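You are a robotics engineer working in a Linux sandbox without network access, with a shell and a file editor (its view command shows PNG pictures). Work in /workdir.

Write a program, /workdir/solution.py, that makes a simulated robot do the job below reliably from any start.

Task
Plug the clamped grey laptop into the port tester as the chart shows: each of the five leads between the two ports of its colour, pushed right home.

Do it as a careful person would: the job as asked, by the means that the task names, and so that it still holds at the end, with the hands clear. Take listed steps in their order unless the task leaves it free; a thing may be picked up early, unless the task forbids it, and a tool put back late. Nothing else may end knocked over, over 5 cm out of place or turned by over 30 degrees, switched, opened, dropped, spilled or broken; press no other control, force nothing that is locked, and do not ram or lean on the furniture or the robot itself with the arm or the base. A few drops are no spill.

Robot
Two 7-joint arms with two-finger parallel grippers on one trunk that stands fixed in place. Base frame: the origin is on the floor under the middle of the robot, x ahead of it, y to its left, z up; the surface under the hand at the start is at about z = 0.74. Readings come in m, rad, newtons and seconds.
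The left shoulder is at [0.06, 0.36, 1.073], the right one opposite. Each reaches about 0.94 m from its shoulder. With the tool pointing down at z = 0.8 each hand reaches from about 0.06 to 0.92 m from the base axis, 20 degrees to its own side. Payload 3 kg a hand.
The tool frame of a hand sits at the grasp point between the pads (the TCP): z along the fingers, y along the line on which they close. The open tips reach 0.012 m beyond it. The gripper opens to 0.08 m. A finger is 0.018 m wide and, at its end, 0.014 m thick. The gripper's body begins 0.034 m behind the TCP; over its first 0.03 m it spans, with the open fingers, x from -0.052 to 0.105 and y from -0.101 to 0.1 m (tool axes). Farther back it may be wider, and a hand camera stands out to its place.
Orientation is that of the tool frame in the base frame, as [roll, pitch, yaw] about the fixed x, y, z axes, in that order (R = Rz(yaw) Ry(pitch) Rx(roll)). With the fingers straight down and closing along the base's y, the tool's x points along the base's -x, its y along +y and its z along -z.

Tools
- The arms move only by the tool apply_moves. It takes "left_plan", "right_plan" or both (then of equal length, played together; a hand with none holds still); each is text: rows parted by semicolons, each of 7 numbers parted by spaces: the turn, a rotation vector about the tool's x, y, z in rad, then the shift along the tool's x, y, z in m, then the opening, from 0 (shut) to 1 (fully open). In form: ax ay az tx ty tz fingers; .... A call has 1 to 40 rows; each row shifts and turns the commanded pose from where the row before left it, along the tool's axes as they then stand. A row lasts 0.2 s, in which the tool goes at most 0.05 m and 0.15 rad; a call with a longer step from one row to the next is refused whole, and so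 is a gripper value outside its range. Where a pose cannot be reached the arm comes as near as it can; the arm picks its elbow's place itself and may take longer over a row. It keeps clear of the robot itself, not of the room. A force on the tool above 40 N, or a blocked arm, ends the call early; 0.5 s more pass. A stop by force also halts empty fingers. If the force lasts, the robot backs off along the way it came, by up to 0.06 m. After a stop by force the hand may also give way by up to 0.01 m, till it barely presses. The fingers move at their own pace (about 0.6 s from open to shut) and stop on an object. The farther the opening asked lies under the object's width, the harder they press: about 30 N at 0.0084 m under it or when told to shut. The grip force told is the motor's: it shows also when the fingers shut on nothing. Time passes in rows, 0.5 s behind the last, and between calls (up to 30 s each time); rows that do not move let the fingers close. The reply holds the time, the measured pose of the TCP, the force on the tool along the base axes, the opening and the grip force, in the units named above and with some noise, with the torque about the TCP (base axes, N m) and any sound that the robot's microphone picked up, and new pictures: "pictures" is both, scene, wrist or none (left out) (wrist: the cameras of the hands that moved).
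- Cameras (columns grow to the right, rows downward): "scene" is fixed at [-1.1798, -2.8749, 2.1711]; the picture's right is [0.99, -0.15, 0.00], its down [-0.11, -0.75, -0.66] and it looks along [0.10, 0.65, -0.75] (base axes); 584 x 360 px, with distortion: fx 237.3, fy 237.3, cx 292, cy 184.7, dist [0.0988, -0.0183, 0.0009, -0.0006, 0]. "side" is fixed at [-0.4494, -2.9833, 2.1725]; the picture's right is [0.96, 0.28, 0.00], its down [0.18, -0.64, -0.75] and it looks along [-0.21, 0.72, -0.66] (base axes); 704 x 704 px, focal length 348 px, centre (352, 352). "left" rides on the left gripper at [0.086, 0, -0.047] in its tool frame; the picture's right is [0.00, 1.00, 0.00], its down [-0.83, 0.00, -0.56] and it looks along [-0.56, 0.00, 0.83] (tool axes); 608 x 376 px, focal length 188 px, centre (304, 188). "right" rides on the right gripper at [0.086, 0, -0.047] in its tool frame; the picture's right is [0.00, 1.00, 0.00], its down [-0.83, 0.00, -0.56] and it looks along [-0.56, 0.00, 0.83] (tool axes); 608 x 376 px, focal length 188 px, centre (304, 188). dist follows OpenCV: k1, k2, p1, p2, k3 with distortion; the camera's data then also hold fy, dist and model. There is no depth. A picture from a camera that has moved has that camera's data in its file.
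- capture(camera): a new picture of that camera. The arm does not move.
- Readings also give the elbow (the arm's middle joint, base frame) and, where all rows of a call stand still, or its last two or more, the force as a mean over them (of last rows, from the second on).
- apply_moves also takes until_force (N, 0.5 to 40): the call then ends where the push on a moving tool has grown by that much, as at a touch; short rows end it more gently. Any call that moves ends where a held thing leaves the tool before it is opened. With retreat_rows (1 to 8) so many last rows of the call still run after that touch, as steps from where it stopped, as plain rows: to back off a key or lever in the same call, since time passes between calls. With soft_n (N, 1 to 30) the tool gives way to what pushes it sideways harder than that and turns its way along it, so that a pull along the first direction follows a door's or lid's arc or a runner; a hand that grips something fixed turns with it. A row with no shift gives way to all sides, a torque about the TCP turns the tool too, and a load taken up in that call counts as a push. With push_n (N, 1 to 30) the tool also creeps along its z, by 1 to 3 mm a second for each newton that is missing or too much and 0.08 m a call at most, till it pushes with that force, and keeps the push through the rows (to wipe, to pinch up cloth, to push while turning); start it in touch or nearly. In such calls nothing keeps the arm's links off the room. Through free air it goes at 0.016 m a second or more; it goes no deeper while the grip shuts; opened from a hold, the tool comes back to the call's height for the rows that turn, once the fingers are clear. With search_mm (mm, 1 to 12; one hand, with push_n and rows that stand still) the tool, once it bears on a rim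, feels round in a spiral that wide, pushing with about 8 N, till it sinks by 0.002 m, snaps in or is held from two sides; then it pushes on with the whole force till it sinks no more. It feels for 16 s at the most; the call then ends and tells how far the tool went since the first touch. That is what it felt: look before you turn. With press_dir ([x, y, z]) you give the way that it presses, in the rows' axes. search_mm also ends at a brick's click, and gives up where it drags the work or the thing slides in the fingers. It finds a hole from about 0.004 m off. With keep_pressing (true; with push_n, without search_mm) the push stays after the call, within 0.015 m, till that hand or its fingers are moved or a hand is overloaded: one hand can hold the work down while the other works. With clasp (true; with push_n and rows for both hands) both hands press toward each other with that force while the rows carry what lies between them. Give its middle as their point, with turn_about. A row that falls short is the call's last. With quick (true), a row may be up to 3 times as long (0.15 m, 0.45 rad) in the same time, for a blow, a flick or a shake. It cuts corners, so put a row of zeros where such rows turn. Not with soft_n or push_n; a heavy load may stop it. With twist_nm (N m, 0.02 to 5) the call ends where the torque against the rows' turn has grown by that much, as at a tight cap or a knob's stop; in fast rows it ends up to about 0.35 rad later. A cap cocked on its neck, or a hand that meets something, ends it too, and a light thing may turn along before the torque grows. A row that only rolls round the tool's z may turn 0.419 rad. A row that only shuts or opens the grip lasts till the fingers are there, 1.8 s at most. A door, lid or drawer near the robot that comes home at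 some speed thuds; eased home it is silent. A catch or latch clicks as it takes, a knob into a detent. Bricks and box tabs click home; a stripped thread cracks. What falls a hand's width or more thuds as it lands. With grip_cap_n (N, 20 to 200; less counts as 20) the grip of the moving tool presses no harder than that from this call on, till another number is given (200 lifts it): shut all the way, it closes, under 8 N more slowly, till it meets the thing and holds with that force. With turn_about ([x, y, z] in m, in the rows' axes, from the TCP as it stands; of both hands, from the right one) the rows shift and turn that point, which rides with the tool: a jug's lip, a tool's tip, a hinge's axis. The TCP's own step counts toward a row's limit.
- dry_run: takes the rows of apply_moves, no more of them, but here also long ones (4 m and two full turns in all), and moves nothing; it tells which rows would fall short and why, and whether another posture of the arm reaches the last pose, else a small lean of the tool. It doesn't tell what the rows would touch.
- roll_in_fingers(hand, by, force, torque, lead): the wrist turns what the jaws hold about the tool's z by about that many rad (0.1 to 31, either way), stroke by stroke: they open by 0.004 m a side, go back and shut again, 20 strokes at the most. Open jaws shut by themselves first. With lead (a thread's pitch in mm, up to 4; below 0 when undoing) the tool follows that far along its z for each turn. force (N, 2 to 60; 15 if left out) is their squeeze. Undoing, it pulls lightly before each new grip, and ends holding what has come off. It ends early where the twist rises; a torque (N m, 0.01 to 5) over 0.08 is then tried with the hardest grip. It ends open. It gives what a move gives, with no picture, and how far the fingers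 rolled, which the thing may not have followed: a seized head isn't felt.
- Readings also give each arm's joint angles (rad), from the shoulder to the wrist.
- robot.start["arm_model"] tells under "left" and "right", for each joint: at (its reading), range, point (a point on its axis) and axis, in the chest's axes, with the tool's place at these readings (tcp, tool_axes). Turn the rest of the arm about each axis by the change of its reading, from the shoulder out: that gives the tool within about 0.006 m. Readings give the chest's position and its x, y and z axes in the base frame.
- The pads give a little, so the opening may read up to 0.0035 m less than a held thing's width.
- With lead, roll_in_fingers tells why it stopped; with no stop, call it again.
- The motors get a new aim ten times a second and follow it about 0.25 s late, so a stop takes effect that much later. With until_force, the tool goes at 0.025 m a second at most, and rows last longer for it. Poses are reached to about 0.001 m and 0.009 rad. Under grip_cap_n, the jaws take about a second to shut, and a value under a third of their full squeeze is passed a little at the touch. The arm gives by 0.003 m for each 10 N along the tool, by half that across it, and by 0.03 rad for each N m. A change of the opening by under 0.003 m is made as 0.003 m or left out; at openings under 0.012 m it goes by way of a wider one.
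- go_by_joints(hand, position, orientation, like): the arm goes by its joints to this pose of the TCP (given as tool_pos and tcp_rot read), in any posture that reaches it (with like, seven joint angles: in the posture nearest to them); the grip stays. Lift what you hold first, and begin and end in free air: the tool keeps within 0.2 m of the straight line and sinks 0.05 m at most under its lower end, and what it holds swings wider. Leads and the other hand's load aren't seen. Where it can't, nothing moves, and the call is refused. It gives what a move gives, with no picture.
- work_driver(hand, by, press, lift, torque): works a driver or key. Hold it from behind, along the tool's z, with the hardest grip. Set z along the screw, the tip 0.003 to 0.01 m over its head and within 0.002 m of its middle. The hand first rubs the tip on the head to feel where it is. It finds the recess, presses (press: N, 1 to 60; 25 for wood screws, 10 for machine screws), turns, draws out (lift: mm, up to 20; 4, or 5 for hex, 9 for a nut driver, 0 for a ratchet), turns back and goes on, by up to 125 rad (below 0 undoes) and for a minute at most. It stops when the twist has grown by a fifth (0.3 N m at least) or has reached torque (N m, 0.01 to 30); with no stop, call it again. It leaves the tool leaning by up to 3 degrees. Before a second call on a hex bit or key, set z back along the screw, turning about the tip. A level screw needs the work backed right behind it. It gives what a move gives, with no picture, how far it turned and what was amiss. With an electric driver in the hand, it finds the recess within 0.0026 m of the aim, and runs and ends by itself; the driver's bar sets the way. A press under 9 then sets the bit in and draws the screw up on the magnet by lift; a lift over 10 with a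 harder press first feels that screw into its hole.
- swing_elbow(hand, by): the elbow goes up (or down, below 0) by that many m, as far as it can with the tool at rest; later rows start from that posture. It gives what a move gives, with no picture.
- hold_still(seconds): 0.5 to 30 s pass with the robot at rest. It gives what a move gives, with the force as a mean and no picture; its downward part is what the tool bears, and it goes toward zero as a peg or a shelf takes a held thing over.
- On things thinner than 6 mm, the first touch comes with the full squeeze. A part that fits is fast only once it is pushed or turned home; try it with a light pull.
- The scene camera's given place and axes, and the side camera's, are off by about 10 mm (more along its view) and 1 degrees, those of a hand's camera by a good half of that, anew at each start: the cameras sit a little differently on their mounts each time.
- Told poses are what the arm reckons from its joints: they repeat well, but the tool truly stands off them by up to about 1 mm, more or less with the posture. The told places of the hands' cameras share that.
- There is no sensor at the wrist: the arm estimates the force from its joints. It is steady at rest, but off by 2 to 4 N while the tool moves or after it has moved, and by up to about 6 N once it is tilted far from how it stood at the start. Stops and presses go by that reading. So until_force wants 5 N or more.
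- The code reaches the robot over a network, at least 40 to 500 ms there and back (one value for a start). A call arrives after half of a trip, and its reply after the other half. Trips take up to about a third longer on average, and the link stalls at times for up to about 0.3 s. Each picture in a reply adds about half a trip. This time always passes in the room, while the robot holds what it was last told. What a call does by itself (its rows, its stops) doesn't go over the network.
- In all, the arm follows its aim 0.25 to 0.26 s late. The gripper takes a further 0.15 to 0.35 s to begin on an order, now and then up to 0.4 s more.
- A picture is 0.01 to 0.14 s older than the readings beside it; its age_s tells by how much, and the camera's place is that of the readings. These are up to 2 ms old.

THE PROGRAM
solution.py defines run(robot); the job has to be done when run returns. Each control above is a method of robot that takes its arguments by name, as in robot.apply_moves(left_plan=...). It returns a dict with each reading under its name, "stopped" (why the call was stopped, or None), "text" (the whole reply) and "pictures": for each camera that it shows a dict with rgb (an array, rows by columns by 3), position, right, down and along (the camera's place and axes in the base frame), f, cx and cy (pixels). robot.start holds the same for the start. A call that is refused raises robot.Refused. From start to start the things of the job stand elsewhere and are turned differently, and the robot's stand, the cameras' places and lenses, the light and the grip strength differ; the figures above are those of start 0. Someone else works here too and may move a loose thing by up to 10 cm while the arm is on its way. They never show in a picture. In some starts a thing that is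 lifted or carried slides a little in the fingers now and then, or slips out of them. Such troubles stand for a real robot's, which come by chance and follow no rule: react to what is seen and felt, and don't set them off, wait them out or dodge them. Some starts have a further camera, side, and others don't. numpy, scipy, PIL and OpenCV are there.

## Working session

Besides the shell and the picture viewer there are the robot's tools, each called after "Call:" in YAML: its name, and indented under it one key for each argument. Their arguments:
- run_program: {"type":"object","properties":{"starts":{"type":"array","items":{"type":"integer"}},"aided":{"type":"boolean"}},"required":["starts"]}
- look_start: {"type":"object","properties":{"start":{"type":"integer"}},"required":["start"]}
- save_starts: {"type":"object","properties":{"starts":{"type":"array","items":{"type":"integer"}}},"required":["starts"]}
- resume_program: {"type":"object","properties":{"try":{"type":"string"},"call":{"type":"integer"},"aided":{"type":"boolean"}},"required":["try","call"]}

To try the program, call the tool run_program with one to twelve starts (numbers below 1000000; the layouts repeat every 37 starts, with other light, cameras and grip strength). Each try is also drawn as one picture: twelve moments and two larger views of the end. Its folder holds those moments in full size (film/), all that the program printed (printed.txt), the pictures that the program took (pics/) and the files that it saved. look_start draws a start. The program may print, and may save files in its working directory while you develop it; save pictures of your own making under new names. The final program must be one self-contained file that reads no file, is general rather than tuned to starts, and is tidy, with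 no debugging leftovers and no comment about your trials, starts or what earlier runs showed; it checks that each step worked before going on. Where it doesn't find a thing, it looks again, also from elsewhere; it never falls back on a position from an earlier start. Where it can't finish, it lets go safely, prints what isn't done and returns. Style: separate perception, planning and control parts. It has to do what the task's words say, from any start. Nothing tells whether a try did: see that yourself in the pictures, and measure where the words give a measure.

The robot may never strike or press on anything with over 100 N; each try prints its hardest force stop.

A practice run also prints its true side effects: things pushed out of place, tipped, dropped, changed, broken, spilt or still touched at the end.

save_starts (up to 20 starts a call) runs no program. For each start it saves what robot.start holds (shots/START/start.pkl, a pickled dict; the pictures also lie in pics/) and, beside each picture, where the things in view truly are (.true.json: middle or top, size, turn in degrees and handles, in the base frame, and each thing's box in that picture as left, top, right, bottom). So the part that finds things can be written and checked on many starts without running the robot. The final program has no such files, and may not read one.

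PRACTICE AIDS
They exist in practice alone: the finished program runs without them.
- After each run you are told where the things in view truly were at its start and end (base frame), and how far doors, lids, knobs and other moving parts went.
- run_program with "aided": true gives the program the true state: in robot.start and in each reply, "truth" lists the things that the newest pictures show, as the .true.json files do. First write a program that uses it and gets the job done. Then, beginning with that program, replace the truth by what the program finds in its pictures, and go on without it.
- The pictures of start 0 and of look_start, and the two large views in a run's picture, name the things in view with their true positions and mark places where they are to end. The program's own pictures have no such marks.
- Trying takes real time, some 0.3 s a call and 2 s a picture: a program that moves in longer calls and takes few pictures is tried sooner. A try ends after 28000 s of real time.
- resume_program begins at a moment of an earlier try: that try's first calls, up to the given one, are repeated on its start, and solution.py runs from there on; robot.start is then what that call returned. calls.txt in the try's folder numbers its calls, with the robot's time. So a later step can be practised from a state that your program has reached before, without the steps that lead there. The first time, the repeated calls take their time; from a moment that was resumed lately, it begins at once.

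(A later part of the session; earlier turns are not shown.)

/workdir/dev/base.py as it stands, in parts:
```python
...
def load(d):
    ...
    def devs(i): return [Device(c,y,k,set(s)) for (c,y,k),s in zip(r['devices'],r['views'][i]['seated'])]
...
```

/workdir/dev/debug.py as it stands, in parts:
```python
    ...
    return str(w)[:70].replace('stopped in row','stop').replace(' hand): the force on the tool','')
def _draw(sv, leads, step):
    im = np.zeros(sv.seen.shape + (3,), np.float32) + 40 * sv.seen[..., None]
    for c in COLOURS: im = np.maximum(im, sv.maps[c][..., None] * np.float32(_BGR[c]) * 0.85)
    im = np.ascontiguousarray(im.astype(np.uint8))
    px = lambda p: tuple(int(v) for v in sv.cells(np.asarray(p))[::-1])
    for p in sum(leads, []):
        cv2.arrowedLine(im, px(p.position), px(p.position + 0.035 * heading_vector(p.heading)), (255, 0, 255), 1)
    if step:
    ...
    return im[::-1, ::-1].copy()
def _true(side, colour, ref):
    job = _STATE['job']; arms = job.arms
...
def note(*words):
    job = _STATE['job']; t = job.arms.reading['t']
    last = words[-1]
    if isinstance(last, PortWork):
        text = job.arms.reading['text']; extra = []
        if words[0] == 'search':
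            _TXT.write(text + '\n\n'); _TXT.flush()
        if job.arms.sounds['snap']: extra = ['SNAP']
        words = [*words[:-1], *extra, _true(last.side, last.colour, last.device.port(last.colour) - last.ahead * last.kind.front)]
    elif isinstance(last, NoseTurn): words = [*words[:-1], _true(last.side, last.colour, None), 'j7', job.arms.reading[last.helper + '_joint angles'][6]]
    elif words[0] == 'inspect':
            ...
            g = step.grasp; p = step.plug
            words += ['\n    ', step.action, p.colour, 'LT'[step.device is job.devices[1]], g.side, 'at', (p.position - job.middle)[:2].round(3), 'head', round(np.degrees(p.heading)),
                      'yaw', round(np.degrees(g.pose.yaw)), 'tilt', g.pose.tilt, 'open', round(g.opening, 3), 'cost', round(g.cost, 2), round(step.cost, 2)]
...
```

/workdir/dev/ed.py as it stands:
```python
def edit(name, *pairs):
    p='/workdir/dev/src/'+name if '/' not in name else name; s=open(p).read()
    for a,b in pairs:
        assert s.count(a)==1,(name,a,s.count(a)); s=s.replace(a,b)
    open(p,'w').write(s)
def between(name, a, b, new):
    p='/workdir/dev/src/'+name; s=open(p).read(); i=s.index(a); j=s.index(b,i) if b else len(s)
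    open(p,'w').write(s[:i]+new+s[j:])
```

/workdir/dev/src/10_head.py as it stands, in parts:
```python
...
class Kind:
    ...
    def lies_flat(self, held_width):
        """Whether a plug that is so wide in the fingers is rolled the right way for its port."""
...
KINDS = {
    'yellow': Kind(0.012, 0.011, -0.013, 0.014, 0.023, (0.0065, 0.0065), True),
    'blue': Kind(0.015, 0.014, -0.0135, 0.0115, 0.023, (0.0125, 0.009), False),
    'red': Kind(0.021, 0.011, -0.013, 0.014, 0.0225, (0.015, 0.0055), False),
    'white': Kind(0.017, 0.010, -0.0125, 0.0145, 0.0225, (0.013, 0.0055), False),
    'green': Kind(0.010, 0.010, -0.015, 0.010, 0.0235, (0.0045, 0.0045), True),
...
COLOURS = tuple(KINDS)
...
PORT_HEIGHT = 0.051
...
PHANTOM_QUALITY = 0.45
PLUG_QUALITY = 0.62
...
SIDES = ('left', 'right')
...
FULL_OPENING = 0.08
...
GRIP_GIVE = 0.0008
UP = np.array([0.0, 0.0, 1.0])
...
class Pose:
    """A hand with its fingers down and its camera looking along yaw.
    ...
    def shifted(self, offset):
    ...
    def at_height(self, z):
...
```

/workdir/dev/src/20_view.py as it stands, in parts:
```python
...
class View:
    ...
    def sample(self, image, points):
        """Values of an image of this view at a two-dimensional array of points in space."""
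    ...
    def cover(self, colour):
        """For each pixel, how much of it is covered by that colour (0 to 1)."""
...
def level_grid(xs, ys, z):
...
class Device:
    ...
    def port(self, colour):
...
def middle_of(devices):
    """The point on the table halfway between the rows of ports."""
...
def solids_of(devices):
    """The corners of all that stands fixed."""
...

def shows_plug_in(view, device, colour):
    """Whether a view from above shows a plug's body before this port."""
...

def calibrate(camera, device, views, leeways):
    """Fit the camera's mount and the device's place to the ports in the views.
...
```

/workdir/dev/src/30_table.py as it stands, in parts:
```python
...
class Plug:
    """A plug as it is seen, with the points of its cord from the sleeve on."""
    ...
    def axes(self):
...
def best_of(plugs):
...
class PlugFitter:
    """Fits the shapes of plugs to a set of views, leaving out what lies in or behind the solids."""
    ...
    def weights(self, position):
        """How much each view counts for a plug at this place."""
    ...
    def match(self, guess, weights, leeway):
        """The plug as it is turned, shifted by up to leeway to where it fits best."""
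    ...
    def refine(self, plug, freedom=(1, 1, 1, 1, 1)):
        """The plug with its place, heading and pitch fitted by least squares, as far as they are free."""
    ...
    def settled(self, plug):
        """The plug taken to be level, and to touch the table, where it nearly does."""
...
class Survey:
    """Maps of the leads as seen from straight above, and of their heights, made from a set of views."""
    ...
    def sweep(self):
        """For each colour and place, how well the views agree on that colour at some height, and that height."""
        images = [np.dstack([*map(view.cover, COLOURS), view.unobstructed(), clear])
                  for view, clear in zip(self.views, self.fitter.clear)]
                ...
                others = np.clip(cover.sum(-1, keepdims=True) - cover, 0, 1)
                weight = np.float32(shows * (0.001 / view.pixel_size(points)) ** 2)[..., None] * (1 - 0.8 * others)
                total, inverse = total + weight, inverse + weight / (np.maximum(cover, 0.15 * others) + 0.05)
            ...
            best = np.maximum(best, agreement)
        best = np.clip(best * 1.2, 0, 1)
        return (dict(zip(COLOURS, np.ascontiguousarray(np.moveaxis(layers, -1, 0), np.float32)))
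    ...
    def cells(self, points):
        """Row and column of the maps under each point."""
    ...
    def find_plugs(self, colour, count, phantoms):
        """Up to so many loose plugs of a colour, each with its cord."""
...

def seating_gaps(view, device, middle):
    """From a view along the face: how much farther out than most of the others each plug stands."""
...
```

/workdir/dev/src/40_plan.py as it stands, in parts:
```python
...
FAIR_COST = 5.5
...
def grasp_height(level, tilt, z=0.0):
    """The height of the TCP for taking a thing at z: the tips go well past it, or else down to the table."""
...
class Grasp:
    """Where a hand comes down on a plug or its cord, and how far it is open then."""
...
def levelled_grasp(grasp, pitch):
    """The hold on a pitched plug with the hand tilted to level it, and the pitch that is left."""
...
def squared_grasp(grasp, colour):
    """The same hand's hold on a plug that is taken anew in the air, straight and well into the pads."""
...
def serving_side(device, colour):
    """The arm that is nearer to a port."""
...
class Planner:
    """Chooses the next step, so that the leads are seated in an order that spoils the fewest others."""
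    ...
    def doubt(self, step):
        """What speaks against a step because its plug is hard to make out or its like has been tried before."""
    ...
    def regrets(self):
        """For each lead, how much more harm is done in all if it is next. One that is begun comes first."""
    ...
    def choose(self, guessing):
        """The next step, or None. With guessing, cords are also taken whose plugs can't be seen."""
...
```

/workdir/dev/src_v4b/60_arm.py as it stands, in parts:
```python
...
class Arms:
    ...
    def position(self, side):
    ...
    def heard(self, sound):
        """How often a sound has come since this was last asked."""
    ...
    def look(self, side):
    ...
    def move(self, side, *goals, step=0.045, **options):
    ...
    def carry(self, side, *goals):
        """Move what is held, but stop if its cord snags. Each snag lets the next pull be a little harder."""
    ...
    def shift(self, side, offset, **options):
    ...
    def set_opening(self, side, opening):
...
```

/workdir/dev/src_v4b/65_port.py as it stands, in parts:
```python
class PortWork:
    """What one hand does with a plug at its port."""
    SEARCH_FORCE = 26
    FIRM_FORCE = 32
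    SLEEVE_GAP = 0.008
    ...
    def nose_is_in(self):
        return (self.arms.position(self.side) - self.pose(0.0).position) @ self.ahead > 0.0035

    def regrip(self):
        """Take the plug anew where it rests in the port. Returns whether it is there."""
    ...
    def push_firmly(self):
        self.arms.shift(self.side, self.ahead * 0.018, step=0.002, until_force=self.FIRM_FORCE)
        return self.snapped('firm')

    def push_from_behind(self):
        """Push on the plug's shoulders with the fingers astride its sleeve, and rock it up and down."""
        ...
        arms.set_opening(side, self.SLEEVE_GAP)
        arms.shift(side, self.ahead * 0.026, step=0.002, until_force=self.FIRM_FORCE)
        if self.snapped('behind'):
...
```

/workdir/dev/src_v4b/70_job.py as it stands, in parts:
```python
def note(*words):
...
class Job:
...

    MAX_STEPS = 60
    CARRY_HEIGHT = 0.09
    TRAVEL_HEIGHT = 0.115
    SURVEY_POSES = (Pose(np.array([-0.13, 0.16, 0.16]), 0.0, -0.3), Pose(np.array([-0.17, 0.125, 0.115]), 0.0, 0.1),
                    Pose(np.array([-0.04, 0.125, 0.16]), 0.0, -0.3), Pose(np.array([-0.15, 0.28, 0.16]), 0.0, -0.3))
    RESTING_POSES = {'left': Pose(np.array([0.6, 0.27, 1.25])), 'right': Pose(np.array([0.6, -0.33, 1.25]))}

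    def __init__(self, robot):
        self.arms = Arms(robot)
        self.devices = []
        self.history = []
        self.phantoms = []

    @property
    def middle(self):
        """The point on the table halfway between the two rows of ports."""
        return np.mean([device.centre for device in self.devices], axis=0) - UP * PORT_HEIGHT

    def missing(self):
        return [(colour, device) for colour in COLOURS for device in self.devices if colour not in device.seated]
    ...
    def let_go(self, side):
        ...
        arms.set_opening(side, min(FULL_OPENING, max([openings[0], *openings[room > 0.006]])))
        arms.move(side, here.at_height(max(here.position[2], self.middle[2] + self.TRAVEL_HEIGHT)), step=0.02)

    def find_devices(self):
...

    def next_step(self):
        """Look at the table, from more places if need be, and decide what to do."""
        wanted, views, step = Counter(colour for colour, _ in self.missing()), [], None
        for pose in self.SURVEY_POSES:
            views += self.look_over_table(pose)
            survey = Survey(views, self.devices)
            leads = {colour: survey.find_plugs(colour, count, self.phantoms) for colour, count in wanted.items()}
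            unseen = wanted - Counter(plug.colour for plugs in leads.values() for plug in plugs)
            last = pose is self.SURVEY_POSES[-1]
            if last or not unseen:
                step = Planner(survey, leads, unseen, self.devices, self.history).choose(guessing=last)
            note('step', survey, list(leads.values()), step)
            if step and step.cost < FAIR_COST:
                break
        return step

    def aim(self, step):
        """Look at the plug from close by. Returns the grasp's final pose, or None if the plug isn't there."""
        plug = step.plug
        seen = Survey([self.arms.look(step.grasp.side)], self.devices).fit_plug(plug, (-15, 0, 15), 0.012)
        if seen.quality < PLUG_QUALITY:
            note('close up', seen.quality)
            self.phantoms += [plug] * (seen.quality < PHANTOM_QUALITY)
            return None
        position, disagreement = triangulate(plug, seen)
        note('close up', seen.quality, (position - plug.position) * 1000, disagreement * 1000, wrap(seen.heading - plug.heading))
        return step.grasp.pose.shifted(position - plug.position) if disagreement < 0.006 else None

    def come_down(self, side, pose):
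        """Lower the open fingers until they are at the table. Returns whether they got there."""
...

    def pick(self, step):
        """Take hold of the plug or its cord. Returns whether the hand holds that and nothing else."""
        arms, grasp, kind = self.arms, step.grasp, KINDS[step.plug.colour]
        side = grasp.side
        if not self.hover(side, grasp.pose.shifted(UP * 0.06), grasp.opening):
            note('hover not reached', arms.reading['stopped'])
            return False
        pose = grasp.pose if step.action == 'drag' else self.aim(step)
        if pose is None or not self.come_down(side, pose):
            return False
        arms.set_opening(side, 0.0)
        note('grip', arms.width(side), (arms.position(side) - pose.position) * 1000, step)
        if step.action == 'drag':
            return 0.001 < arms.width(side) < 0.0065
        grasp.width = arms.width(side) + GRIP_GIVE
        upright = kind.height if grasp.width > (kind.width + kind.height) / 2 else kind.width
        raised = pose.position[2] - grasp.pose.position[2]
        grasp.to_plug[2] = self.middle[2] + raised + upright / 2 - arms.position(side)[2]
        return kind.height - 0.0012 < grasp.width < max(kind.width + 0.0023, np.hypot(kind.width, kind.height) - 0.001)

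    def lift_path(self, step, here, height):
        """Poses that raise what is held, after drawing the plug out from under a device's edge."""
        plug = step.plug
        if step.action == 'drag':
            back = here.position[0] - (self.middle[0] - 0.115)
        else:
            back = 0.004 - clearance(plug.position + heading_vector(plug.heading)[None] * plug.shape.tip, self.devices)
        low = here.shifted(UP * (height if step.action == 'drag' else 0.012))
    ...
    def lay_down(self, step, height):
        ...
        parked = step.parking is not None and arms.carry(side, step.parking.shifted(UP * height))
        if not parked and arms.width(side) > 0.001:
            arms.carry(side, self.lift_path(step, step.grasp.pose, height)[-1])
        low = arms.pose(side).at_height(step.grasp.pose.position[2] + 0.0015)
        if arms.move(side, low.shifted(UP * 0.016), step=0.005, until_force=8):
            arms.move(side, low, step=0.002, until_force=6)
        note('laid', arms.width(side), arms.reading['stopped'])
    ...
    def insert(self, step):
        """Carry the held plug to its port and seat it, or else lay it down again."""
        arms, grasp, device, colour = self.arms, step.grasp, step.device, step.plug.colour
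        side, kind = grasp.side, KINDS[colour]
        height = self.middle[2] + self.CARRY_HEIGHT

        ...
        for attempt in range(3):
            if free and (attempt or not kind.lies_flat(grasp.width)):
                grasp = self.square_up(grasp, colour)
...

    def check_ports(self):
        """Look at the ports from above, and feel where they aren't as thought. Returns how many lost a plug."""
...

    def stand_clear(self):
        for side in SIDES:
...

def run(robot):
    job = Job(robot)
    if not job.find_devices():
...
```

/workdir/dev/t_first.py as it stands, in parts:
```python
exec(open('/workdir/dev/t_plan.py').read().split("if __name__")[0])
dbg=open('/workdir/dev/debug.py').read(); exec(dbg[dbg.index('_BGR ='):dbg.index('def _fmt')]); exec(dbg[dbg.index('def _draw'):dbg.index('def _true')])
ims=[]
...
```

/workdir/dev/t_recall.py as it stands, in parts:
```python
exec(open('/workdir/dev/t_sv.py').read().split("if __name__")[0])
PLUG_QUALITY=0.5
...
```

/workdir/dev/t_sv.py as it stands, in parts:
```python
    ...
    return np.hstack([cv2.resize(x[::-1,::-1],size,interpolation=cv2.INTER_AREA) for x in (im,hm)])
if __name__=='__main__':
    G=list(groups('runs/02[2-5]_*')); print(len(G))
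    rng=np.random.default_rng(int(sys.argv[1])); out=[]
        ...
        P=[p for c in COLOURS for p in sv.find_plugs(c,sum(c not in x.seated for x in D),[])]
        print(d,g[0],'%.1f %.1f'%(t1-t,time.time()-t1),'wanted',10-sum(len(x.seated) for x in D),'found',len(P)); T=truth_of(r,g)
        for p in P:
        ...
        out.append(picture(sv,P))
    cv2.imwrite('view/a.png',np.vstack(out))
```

```bash
cd /workdir; python3 - <<'E'
exec(open('/workdir/dev/ed.py').read())
between('30_table.py','def seating_gaps(',None,'''def seating_gaps(view, device):
    """From a view along the face: the plugs that show in their ports, and how far each stands out from the rest."""
    fitter, gaps = PlugFitter([view], [], middle_of([device]) + (1, 0, 0)), {}
    for colour, kind in KINDS.items():
        home = Plug(colour, kind, device.port(colour) - device.axes[:, 0] * kind.front, device.yaw)
        top = home.position + level_grid(np.arange(-0.01, 0.001, 0.002), (-0.002, 0.0, 0.002), kind.height / 2)
        if view.sample(view.cover(colour), top).mean() > 0.4:
            seen = fitter.refine(fitter.match(home, fitter.weights(home.position), 0.004), freedom=(1, 1, 0, 1, 0))
            gaps[colour] = (home.position - seen.position) @ device.axes[:, 0]
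    usual = np.percentile([0.0, *gaps.values()], 40)
    note('gaps', device, gaps, usual)
    return {colour: gap - usual for colour, gap in gaps.items()}
''')
between('20_view.py','def shows_plug_in(','def calibrate(','')
edit('65_port.py',
('FIRM_FORCE = 32','FIRM_FORCE = 31'),
('@ self.ahead > 0.0035','@ self.ahead > 0.0052'),
('''        self.arms.shift(self.side, self.ahead * 0.018, step=0.002, until_force=self.FIRM_FORCE)
''','''        self.arms.shift(self.side, self.ahead * 0.016, step=0.0007, until_force=self.FIRM_FORCE)
'''),
('''arms.shift(side, self.ahead * 0.026, step=0.002, until_force=self.FIRM_FORCE)''','''arms.shift(side, self.ahead * 0.026, step=0.0007, until_force=self.FIRM_FORCE)'''))
between('70_job.py','    MAX_STEPS = 60','    RESTING_POSES','''    MAX_STEPS = 60
    CARRY_HEIGHT = 0.09
    TRAVEL_HEIGHT = 0.115
    TAUT_HEIGHT = 0.24
    LOOSE_GAP = 0.001
    SURVEY_POSES = (Pose(np.array([-0.13, 0.15, 0.16]), 0.0, -0.3), Pose(np.array([-0.06, 0.26, 0.16]), 0.0, -0.3),
                    Pose(np.array([-0.17, 0.125, 0.115]), 0.0, 0.1), Pose(np.array([-0.04, 0.125, 0.16]), 0.0, -0.3),
                    Pose(np.array([-0.17, 0.27, 0.14]), 0.0, -0.2))
''')
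edit('70_job.py',
('''        self.phantoms = []

    @property
    def middle(self):
        """The point on the table halfway between the two rows of ports."""
        return np.mean([device.centre for device in self.devices], axis=0) - UP * PORT_HEIGHT
''','''        self.phantoms = []
        self.views = []
        self.pushes = Counter()

    @property
    def middle(self):
        return middle_of(self.devices)
'''),
('''        arms.move(side, here.at_height(max(here.position[2], self.middle[2] + self.TRAVEL_HEIGHT)), step=0.02)
''','''        arms.move(side, here.at_height(max(here.position[2], self.middle[2] + 0.06)), step=0.02)
        if not self.rises_freely(side):
            self.shed(side)

    def rises_freely(self, side):
        """Raise an empty hand so high that a seated lead which has caught on a finger would stop it."""
        here = self.arms.pose(side)
        goal = here.at_height(max(here.position[2], self.middle[2] + self.TAUT_HEIGHT))
        return self.arms.move(side, goal, step=0.005, until_force=8)

    def shed(self, side):
        """Turn the finger that a cord hangs on away from the ports, so that the cord slides off."""
        arms = self.arms
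        arms.opening[side] = FULL_OPENING
        way = 1 if arms.axes(side)[:, 0] @ arms.reading[f'{side}_torque'] > 0 else -1
        for way in (way, -way) * 2:
            spot = self.middle + (-0.09, 0.0, 0.105)
            arms.move(side, arms.pose(side).at_height(spot[2]), step=0.02)
            arms.move(side, Pose(spot, arms.pose(side).yaw), step=0.01, until_force=12)
            arms.move(side, replace(arms.pose(side), yaw=way * (1.57 if (way > 0) == (side == 'right') else 1.2)),
                      until_force=15)
            note('shed', side, way)
            if self.rises_freely(side):
                return
'''))
between('70_job.py','    def next_step(self):','    def come_down(self','''    def next_step(self):
        """Look at the table, from more places if need be, and decide what to do."""
        wanted, self.views, step = Counter(colour for colour, _ in self.missing()), [], None
        for poses, last in ((self.SURVEY_POSES[:3], False), (self.SURVEY_POSES[3:], True)):
            self.views += [view for pose in poses for view in self.look_over_table(pose)]
            survey = Survey(self.views, self.devices)
            leads = {colour: survey.find_plugs(colour, count, self.phantoms) for colour, count in wanted.items()}
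            unseen = wanted - Counter(plug.colour for plugs in leads.values() for plug in plugs)
            if last or not unseen:
                step = Planner(survey, leads, unseen, self.devices, self.history).choose(guessing=last)
            note('step', survey, list(leads.values()), step)
            if step and step.cost < FAIR_COST:
                break
        return step

    def sight(self, side, plug):
        """Look at a plug from close by. Returns it as it is seen now, or None if it isn't there."""
        view, solids = self.arms.look(side), solids_of(self.devices)
        near = PlugFitter([view], solids, self.middle)
        seen = best_of(near.match(replace(plug, heading=plug.heading + turn), near.weights(plug.position), 0.012)
                       for turn in (-0.2, 0.0, 0.2))
        note('close up', seen.quality, (seen.position - plug.position) * 1000)
        if seen.quality < PLUG_QUALITY - 0.07 or np.linalg.norm(seen.position - plug.position) > 0.007:
            self.phantoms += [plug] * (seen.quality < PHANTOM_QUALITY)
            return None
        fitter = PlugFitter([*self.views, view], solids, self.middle)
        return fitter.settled(fitter.refine(plug))

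''')
between('70_job.py','    def pick(self, step):','    def lift_path(self','''    def pick(self, step):
        """Take hold of the plug or its cord. Returns the step as it was carried out, or None."""
        arms, grasp, plug = self.arms, step.grasp, step.plug
        side, pose = grasp.side, grasp.pose
        if not self.hover(side, pose.shifted(UP * 0.06), grasp.opening):
            note('hover not reached', arms.reading['stopped'])
            return None
        if step.action != 'drag':
            plug = self.sight(side, plug)
            if plug is None:
                return None
            pose = pose.shifted(plug.position - step.plug.position)
            pose = pose.at_height(grasp_height(self.middle[2], pose.tilt, plug.position[2]))
        if not self.come_down(side, pose):
            return None
        arms.set_opening(side, 0.0)
        note('grip', arms.width(side), (arms.position(side) - pose.position) * 1000, 'pitch', round(np.degrees(plug.pitch)), step)
        if step.action == 'drag':
            return step if 0.001 < arms.width(side) < 0.0065 else None
        kind, width = KINDS[plug.colour], arms.width(side) + GRIP_GIVE
        if not kind.height - 0.0012 < width < max(kind.width + 0.0023, np.hypot(kind.width, kind.height) - 0.001):
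            return None
        upright = kind.height if width > (kind.width + kind.height) / 2 else kind.width
        to_plug = np.r_[grasp.to_plug[:2], plug.position[2] + (upright - plug.shape.height) / 2 - arms.position(side)[2]]
        return replace(step, plug=plug, grasp=replace(grasp, width=width, to_plug=to_plug))

''')
edit('70_job.py',
('''        if not parked and arms.width(side) > 0.001:
            arms.carry(side, self.lift_path(step, step.grasp.pose, height)[-1])
        low = arms.pose(side).at_height(step.grasp.pose.position[2] + 0.0015)
''','''        if not parked and arms.width(side) > 0.001:
            arms.carry(side, self.lift_path(step, step.grasp.pose, height)[-1])
        low = replace(arms.pose(side), tilt=step.grasp.pose.tilt)
        low = low.at_height((step.parking if parked else step.grasp.pose).position[2] + 0.0015)
'''),
('''        arms, grasp, device, colour = self.arms, step.grasp, step.device, step.plug.colour
        side, kind = grasp.side, KINDS[colour]
''','''        arms, device, colour = self.arms, step.device, step.plug.colour
        grasp, pitch = levelled_grasp(step.grasp, step.plug.pitch)
        side, kind = grasp.side, KINDS[colour]
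        square = kind.lies_flat(grasp.width) and abs(pitch) < 0.1 and grasp.to_plug @ grasp.pose.axes[:, 2] < 0.03
'''),
('(attempt or not kind.lies_flat(grasp.width))','(attempt or not square)'))
edit('70_job.py',("and grasp.to_plug @ grasp.pose.axes[:, 2] < 0.03","and -grasp.to_plug[2] < 0.0128 * np.cos(grasp.pose.tilt)"))
between('70_job.py','    def check_ports(self):','    def stand_clear(self):','''    def look_along_faces(self):
        """For each device, the plugs that show in it, and how far each of them stands out."""
        self.arms.opening = dict.fromkeys(SIDES, FULL_OPENING)
        self.travel({side: Pose(device.centre + (-0.015, inward * 0.01, 0.08), inward * np.pi / 2)
                     for side, device, inward in zip(SIDES, self.devices, (-1, 1))})
        return [seating_gaps(self.arms.look(side), device) for side, device in zip(SIDES, self.devices)]

    def check_ports(self, pulled=0):
        """Push on each plug that isn't home as thought, and on more until those that were pulled are found.

        Returns whether all was in order.
        """
        doubts = []
        for device, gaps in zip(self.devices, self.look_along_faces()):
            for colour in device.seated | set(gaps):
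                gap = gaps[colour] if colour in device.seated and colour in gaps else 1.0
                doubts.append((gap if self.pushes[colour, id(device)] < 3 else 0.0, colour, device))
        in_order = True
        for gap, colour, device in sorted(doubts, key=lambda doubt: -doubt[0]):
            if gap > self.LOOSE_GAP or pulled > 0:
                pulled -= self.try_seat(device, colour) is not False
                in_order = False
        return in_order

    def try_seat(self, device, colour):
        """Push on a plug that should be seated. Returns whether it snapped, or None if it is gone."""
        side = serving_side(device, colour)
        grasp = squared_grasp(Grasp(side, Pose(np.zeros(3)), 0.0, 0.0, np.zeros(3), False, 0.0), colour)
        work = PortWork(self.arms, grasp, device, colour)
        above = work.pose(work.home_gap + 0.004)
        self.hover(side, above.shifted(UP * 0.03), KINDS[colour].width + 0.008)
        self.arms.move(side, above, step=0.004, until_force=10)
        self.pushes[colour, id(device)] += 1
        snapped = None
        if work.regrip():
            snapped = work.push_firmly() or self.pushes[colour, id(device)] > 1 and work.push_from_behind()
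        device.seated = device.seated - {colour} if snapped is None else device.seated | {colour}
        note('tried', colour, snapped)
        self.let_go(side)
        return snapped

    def take_step(self, step):
        held = self.pick(step)
        done = held is not None and (self.insert(held) if step.action == 'insert' else self.park(held))
        self.let_go(step.grasp.side)
        note('done', done, dict(+self.arms.sounds))
        if done and step.action == 'insert':
            del self.pushes[step.plug.colour, id(step.device)]
        else:
            self.history.append((step, not done))

    def work(self):
        lost = 0
        for _ in range(self.MAX_STEPS):
            if pulled := self.arms.heard('pop'):
                self.check_ports(pulled)
            elif not self.missing():
                if self.check_ports():
                    return
            elif step := self.next_step():
                self.take_step(step)
            elif (lost := lost + 1) > 2:
                return
            else:
                self.check_ports()
                for side in SIDES:
                    self.travel(self.RESTING_POSES)
                    self.shed(side)

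''')
edit('/workdir/dev/debug.py',
('''    im = np.ascontiguousarray(im.astype(np.uint8))
    px = lambda p: tuple(int(v) for v in sv.cells(np.asarray(p))[::-1])
''','''    top = np.max([sv.heights[c] * (sv.maps[c] > 0.3) for c in COLOURS], 0)
    im = np.ascontiguousarray(cv2.resize(im.astype(np.uint8), None, fx=2, fy=2))
    im[::2, ::2][(top > 0.015) & (np.indices(top.shape).sum(0) % 2 == 0)] = 0
    px = lambda p: tuple(int(v) for v in ((np.asarray(p)[:2] - sv.corner) / sv.STEP * 2 + .5)[::-1])
'''),
('''    last = words[-1]
''','''    last = words[-1]
    if words[0] == 'gaps':
        _, device, gaps, usual = words; tr = _REC[-1]['truth'] or []; th = tr['things'] if isinstance(tr, dict) else tr; words = ['gaps', 'usual', round(usual * 1000, 1)]
        for c, g in gaps.items():
            home = device.port(c) - device.axes[:, 0] * KINDS[c].front
            true = [round((home - t['centre'])[0] * 1000, 1) for t in th if t['name'].endswith('plug') and t['name'].startswith(c) and np.linalg.norm(home - t['centre']) < 0.02]
            words += ['%s %.1f (%s)' % (c[0], g * 1000, ' '.join(map(str, true)))]
'''),
("'head', round(np.degrees(p.heading)),","'head', round(np.degrees(p.heading)), 'pitch', round(np.degrees(p.pitch)), 'z', round((g.pose.position[2] - job.middle[2]) * 1000),"),
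("def run(robot):\n    try: _run","Job.MAX_STEPS = 34\ndef run(robot):\n    try: _run"))
E
cat > dev/t_plan2.py <<'E'
exec(open('/workdir/dev/t_sv.py').read().split("if __name__")[0])
dbg=open('/workdir/dev/debug.py').read(); _BGR=BGR; exec(dbg[dbg.index('def _draw'):dbg.index('def _true')])
out=[]
G=list(groups('runs/02[2-5]_*')); rng=np.random.default_rng(int(sys.argv[1]))
for k in rng.choice(len(G),6,replace=False):
    d,g=G[k]; r,view,devs=load(d); D=devs(g[0]); t=time.time(); sv=Survey([view(i) for i in g],D)
    wanted=Counter(c for c in COLOURS for x in D if c not in x.seated)
    leads={c:sv.find_plugs(c,n,[]) for c,n in wanted.items()}; unseen=wanted-Counter(p.colour for v in leads.values() for p in v); t1=time.time()
    P=Planner(sv,leads,unseen,D,[]); s=P.choose(True)
    print(d,g[0],'%.1f %.1f'%(t1-t,time.time()-t1),dict(unseen),P.uppers,{c:round(v,1) for c,v in P.regrets().items()})
    if s: print('   ',s.action,s.plug.colour,s.plug.hidden,round(s.grasp.cost,1),round(s.cost,1),'z',round((s.grasp.pose.position[2]-sv.level)*1000))
    out.append(cv2.resize(_draw(sv,list(leads.values()),s),(760,312),interpolation=cv2.INTER_AREA))
cv2.imwrite('view/a.png',np.vstack([np.hstack(out[i:i+2]) for i in (0,2,4)]))
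E
python3 dev/t_plan2.py 0
```

```text
runs/023_start10 224 5.1 7.3 {} {'red': {'green': 1.0}, 'white': {'red': 1.0}, 'green': {'yellow': 0.3, 'red': 1.0}} {'red': 0.0, 'white': 0.0, 'green': 0.0}
    insert red False 4.8 8.9 z 15
runs/024_start26 64 7.5 18.6 {'green': 1} {'red': {'yellow': 0.3, 'blue': 0.3}, 'white': {'red': 1.0}, 'green': {'yellow': 0.3, 'blue': 0.3}} {'red': np.float64(0.0), 'white': np.float64(11.8), 'green': np.float64(2.4)}
    insert red False 4.4 6.1 z 12
runs/024_start12 197 6.8 3.1 {} {'white': {'yellow': 0.3}, 'green': {'white': 1.0}} {'white': 0.0, 'green': np.float64(14.0)}
    drag white True 3.9 10.0 z 49
runs/023_start10 377 5.6 3.4 {'white': 1} {'white': {'blue': 0.3}} {'white': 0.0}
    insert white False 3.4 5.3 z 14
runs/022_start12 238 4.4 0.7 {} {'white': {}} {'white': 0.0}
    insert white False 5.0 5.6 z 14
runs/025_start0 372 2.8 2.4 {} {'yellow': {'blue': 0.3, 'red': 0.3, 'green': 0.3}} {'yellow': 0.0}
    drag yellow False 6.5 16.1 z 23
```

View /workdir/view/a.png

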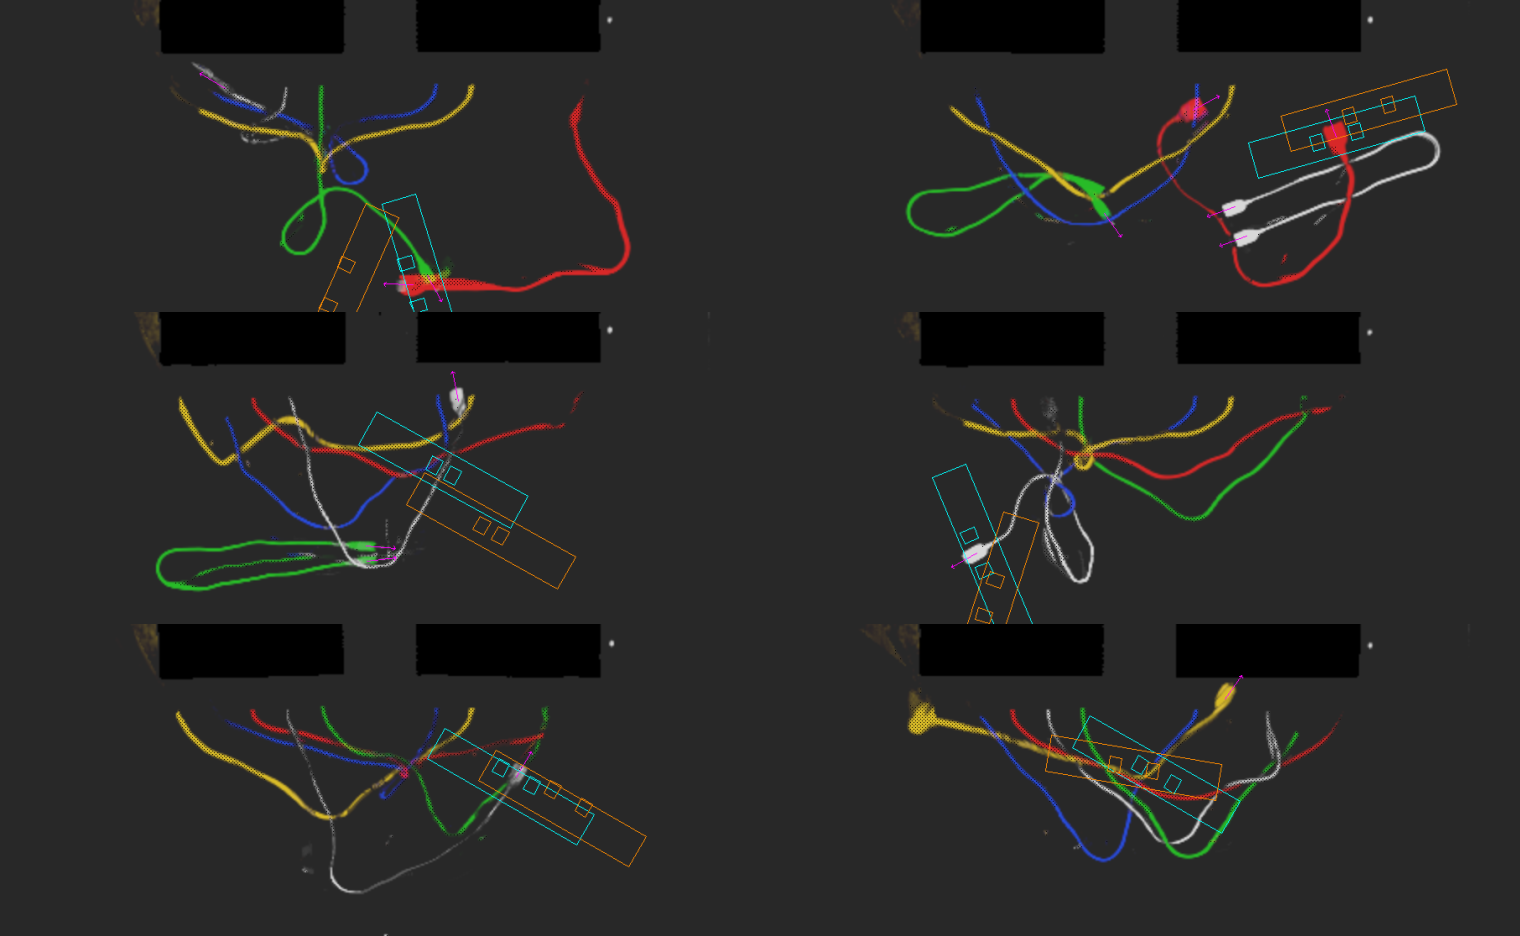

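```bash
cd /workdir; export OMP_NUM_THREADS=1 OPENBLAS_NUM_THREADS=1; cat > /tmp/p.py <<'E'
exec(open('/workdir/dev/t_sv.py').read().split("if __name__")[0])
import cProfile,pstats
r,view,devs=load('runs/024_start26'); g=list(range(64,72)); D=devs(64)
def f():
    sv=Survey([view(i) for i in g],D)
    wanted=Counter(c for c in COLOURS for x in D if c not in x.seated)
    leads={c:sv.find_plugs(c,n,[]) for c,n in wanted.items()}; unseen=wanted-Counter(p.colour for v in leads.values() for p in v)
    s=Planner(sv,leads,unseen,D,[]).choose(True)
cProfile.run('f()','/tmp/prof'); pstats.Stats('/tmp/prof').sort_stats('cumtime').print_stats(22)
E
python3 /tmp/p.py | cut -c1-130 | tail -28
cat > /tmp/q.py <<'E'
exec(open('/workdir/dev/t_sv.py').read().split("if __name__")[0])
src=open('/workdir/dev/src/30_table.py').read(); out=[]
for d,i in (('022_start12',238),('023_start10',377),('023_start10',224),('024_start12',197)):
    r,view,devs=load('runs/'+d); D=devs(i); vs=[view(k) for k in range(i,i+8)]; row=[]
    for subs in ([],[("** 2)[..., None]","** 4)[..., None]")],[("** 2)[..., None]","** 3)[..., None]"),("[*map(view.cover, COLOURS),","[*[np.minimum(1.7*cv2.GaussianBlur(view.cover(c),(0,0),0.5),1) for c in COLOURS],"),("best * 1.2","best * 1.5 - 0.3")]):
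        s=src
        for a,b in subs: assert a in s; s=s.replace(a,b)
        exec(s); row.append(picture(Survey(vs,D),[],(760,312))[:,:760][:,120:640])
    out.append(np.hstack(row))
cv2.imwrite('view/a.png',np.vstack(out))
E
python3 /tmp/q.py
```

```text
   Ordered by: cumulative time
   List reduced from 368 to 22 due to restriction <22>

   ncalls  tottime  percall  cumtime  percall filename:lineno(function)
        1    0.000    0.000   27.354   27.354 {built-in method builtins.exec}
        1    0.003    0.003   27.354   27.354 <string>:1(<module>)
        1    0.000    0.000   27.352   27.352 /tmp/p.py:4(f)
        1    0.000    0.000   20.237   20.237 /workdir/dev/src/40_plan.py:359(choose)
        3    0.002    0.001   20.208    6.736 /workdir/dev/src/40_plan.py:318(best_step)
       92    0.008    0.000   20.173    0.219 /workdir/dev/src/40_plan.py:320(cheapest)
     1121    0.010    0.000   19.263    0.017 /workdir/dev/src/40_plan.py:279(steps_by_cord)
     1070    1.593    0.001   13.862    0.013 /workdir/dev/src/40_plan.py:232(parking_pose)
       92    1.557    0.017    5.623    0.061 /workdir/dev/src/40_plan.py:197(grasps_at)
   469676    4.040    0.000    5.159    0.000 /workdir/dev/src/10_head.py:92(frame)
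    44940    1.110    0.000    4.967    0.000 /workdir/dev/src/40_plan.py:188(overreach)
        3    0.001    0.000    4.731    1.577 /workdir/dev/src/30_table.py:222(find_plugs)
       18    0.002    0.000    4.694    0.261 /workdir/dev/src/30_table.py:146(fit_near)
    57110    3.011    0.000    4.509    0.000 /workdir/dev/src/40_plan.py:60(reach_cost)
      888    0.123    0.000    3.788    0.004 /workdir/dev/src/30_table.py:90(match)
    35921    0.011    0.000    3.702    0.000 {built-in method builtins.max}
       90    0.000    0.000    3.690    0.041 /workdir/dev/src/30_table.py:58(best_of)
    30863    1.514    0.000    3.134    0.000 /workdir/dev/src/30_table.py:206(cells)
   224832    0.402    0.000    2.970    0.000 /workdir/dev/src/20_view.py:133(port)
   108122    0.324    0.000    2.715    0.000 /workdir/dev/src/10_head.py:121(axes)
   237140    0.065    0.000    2.623    0.000 /workdir/dev/src/20_view.py:126(axes)
      672    0.004    0.000    2.517    0.004 /workdir/dev/src/30_table.py:152(<genexpr>)
```

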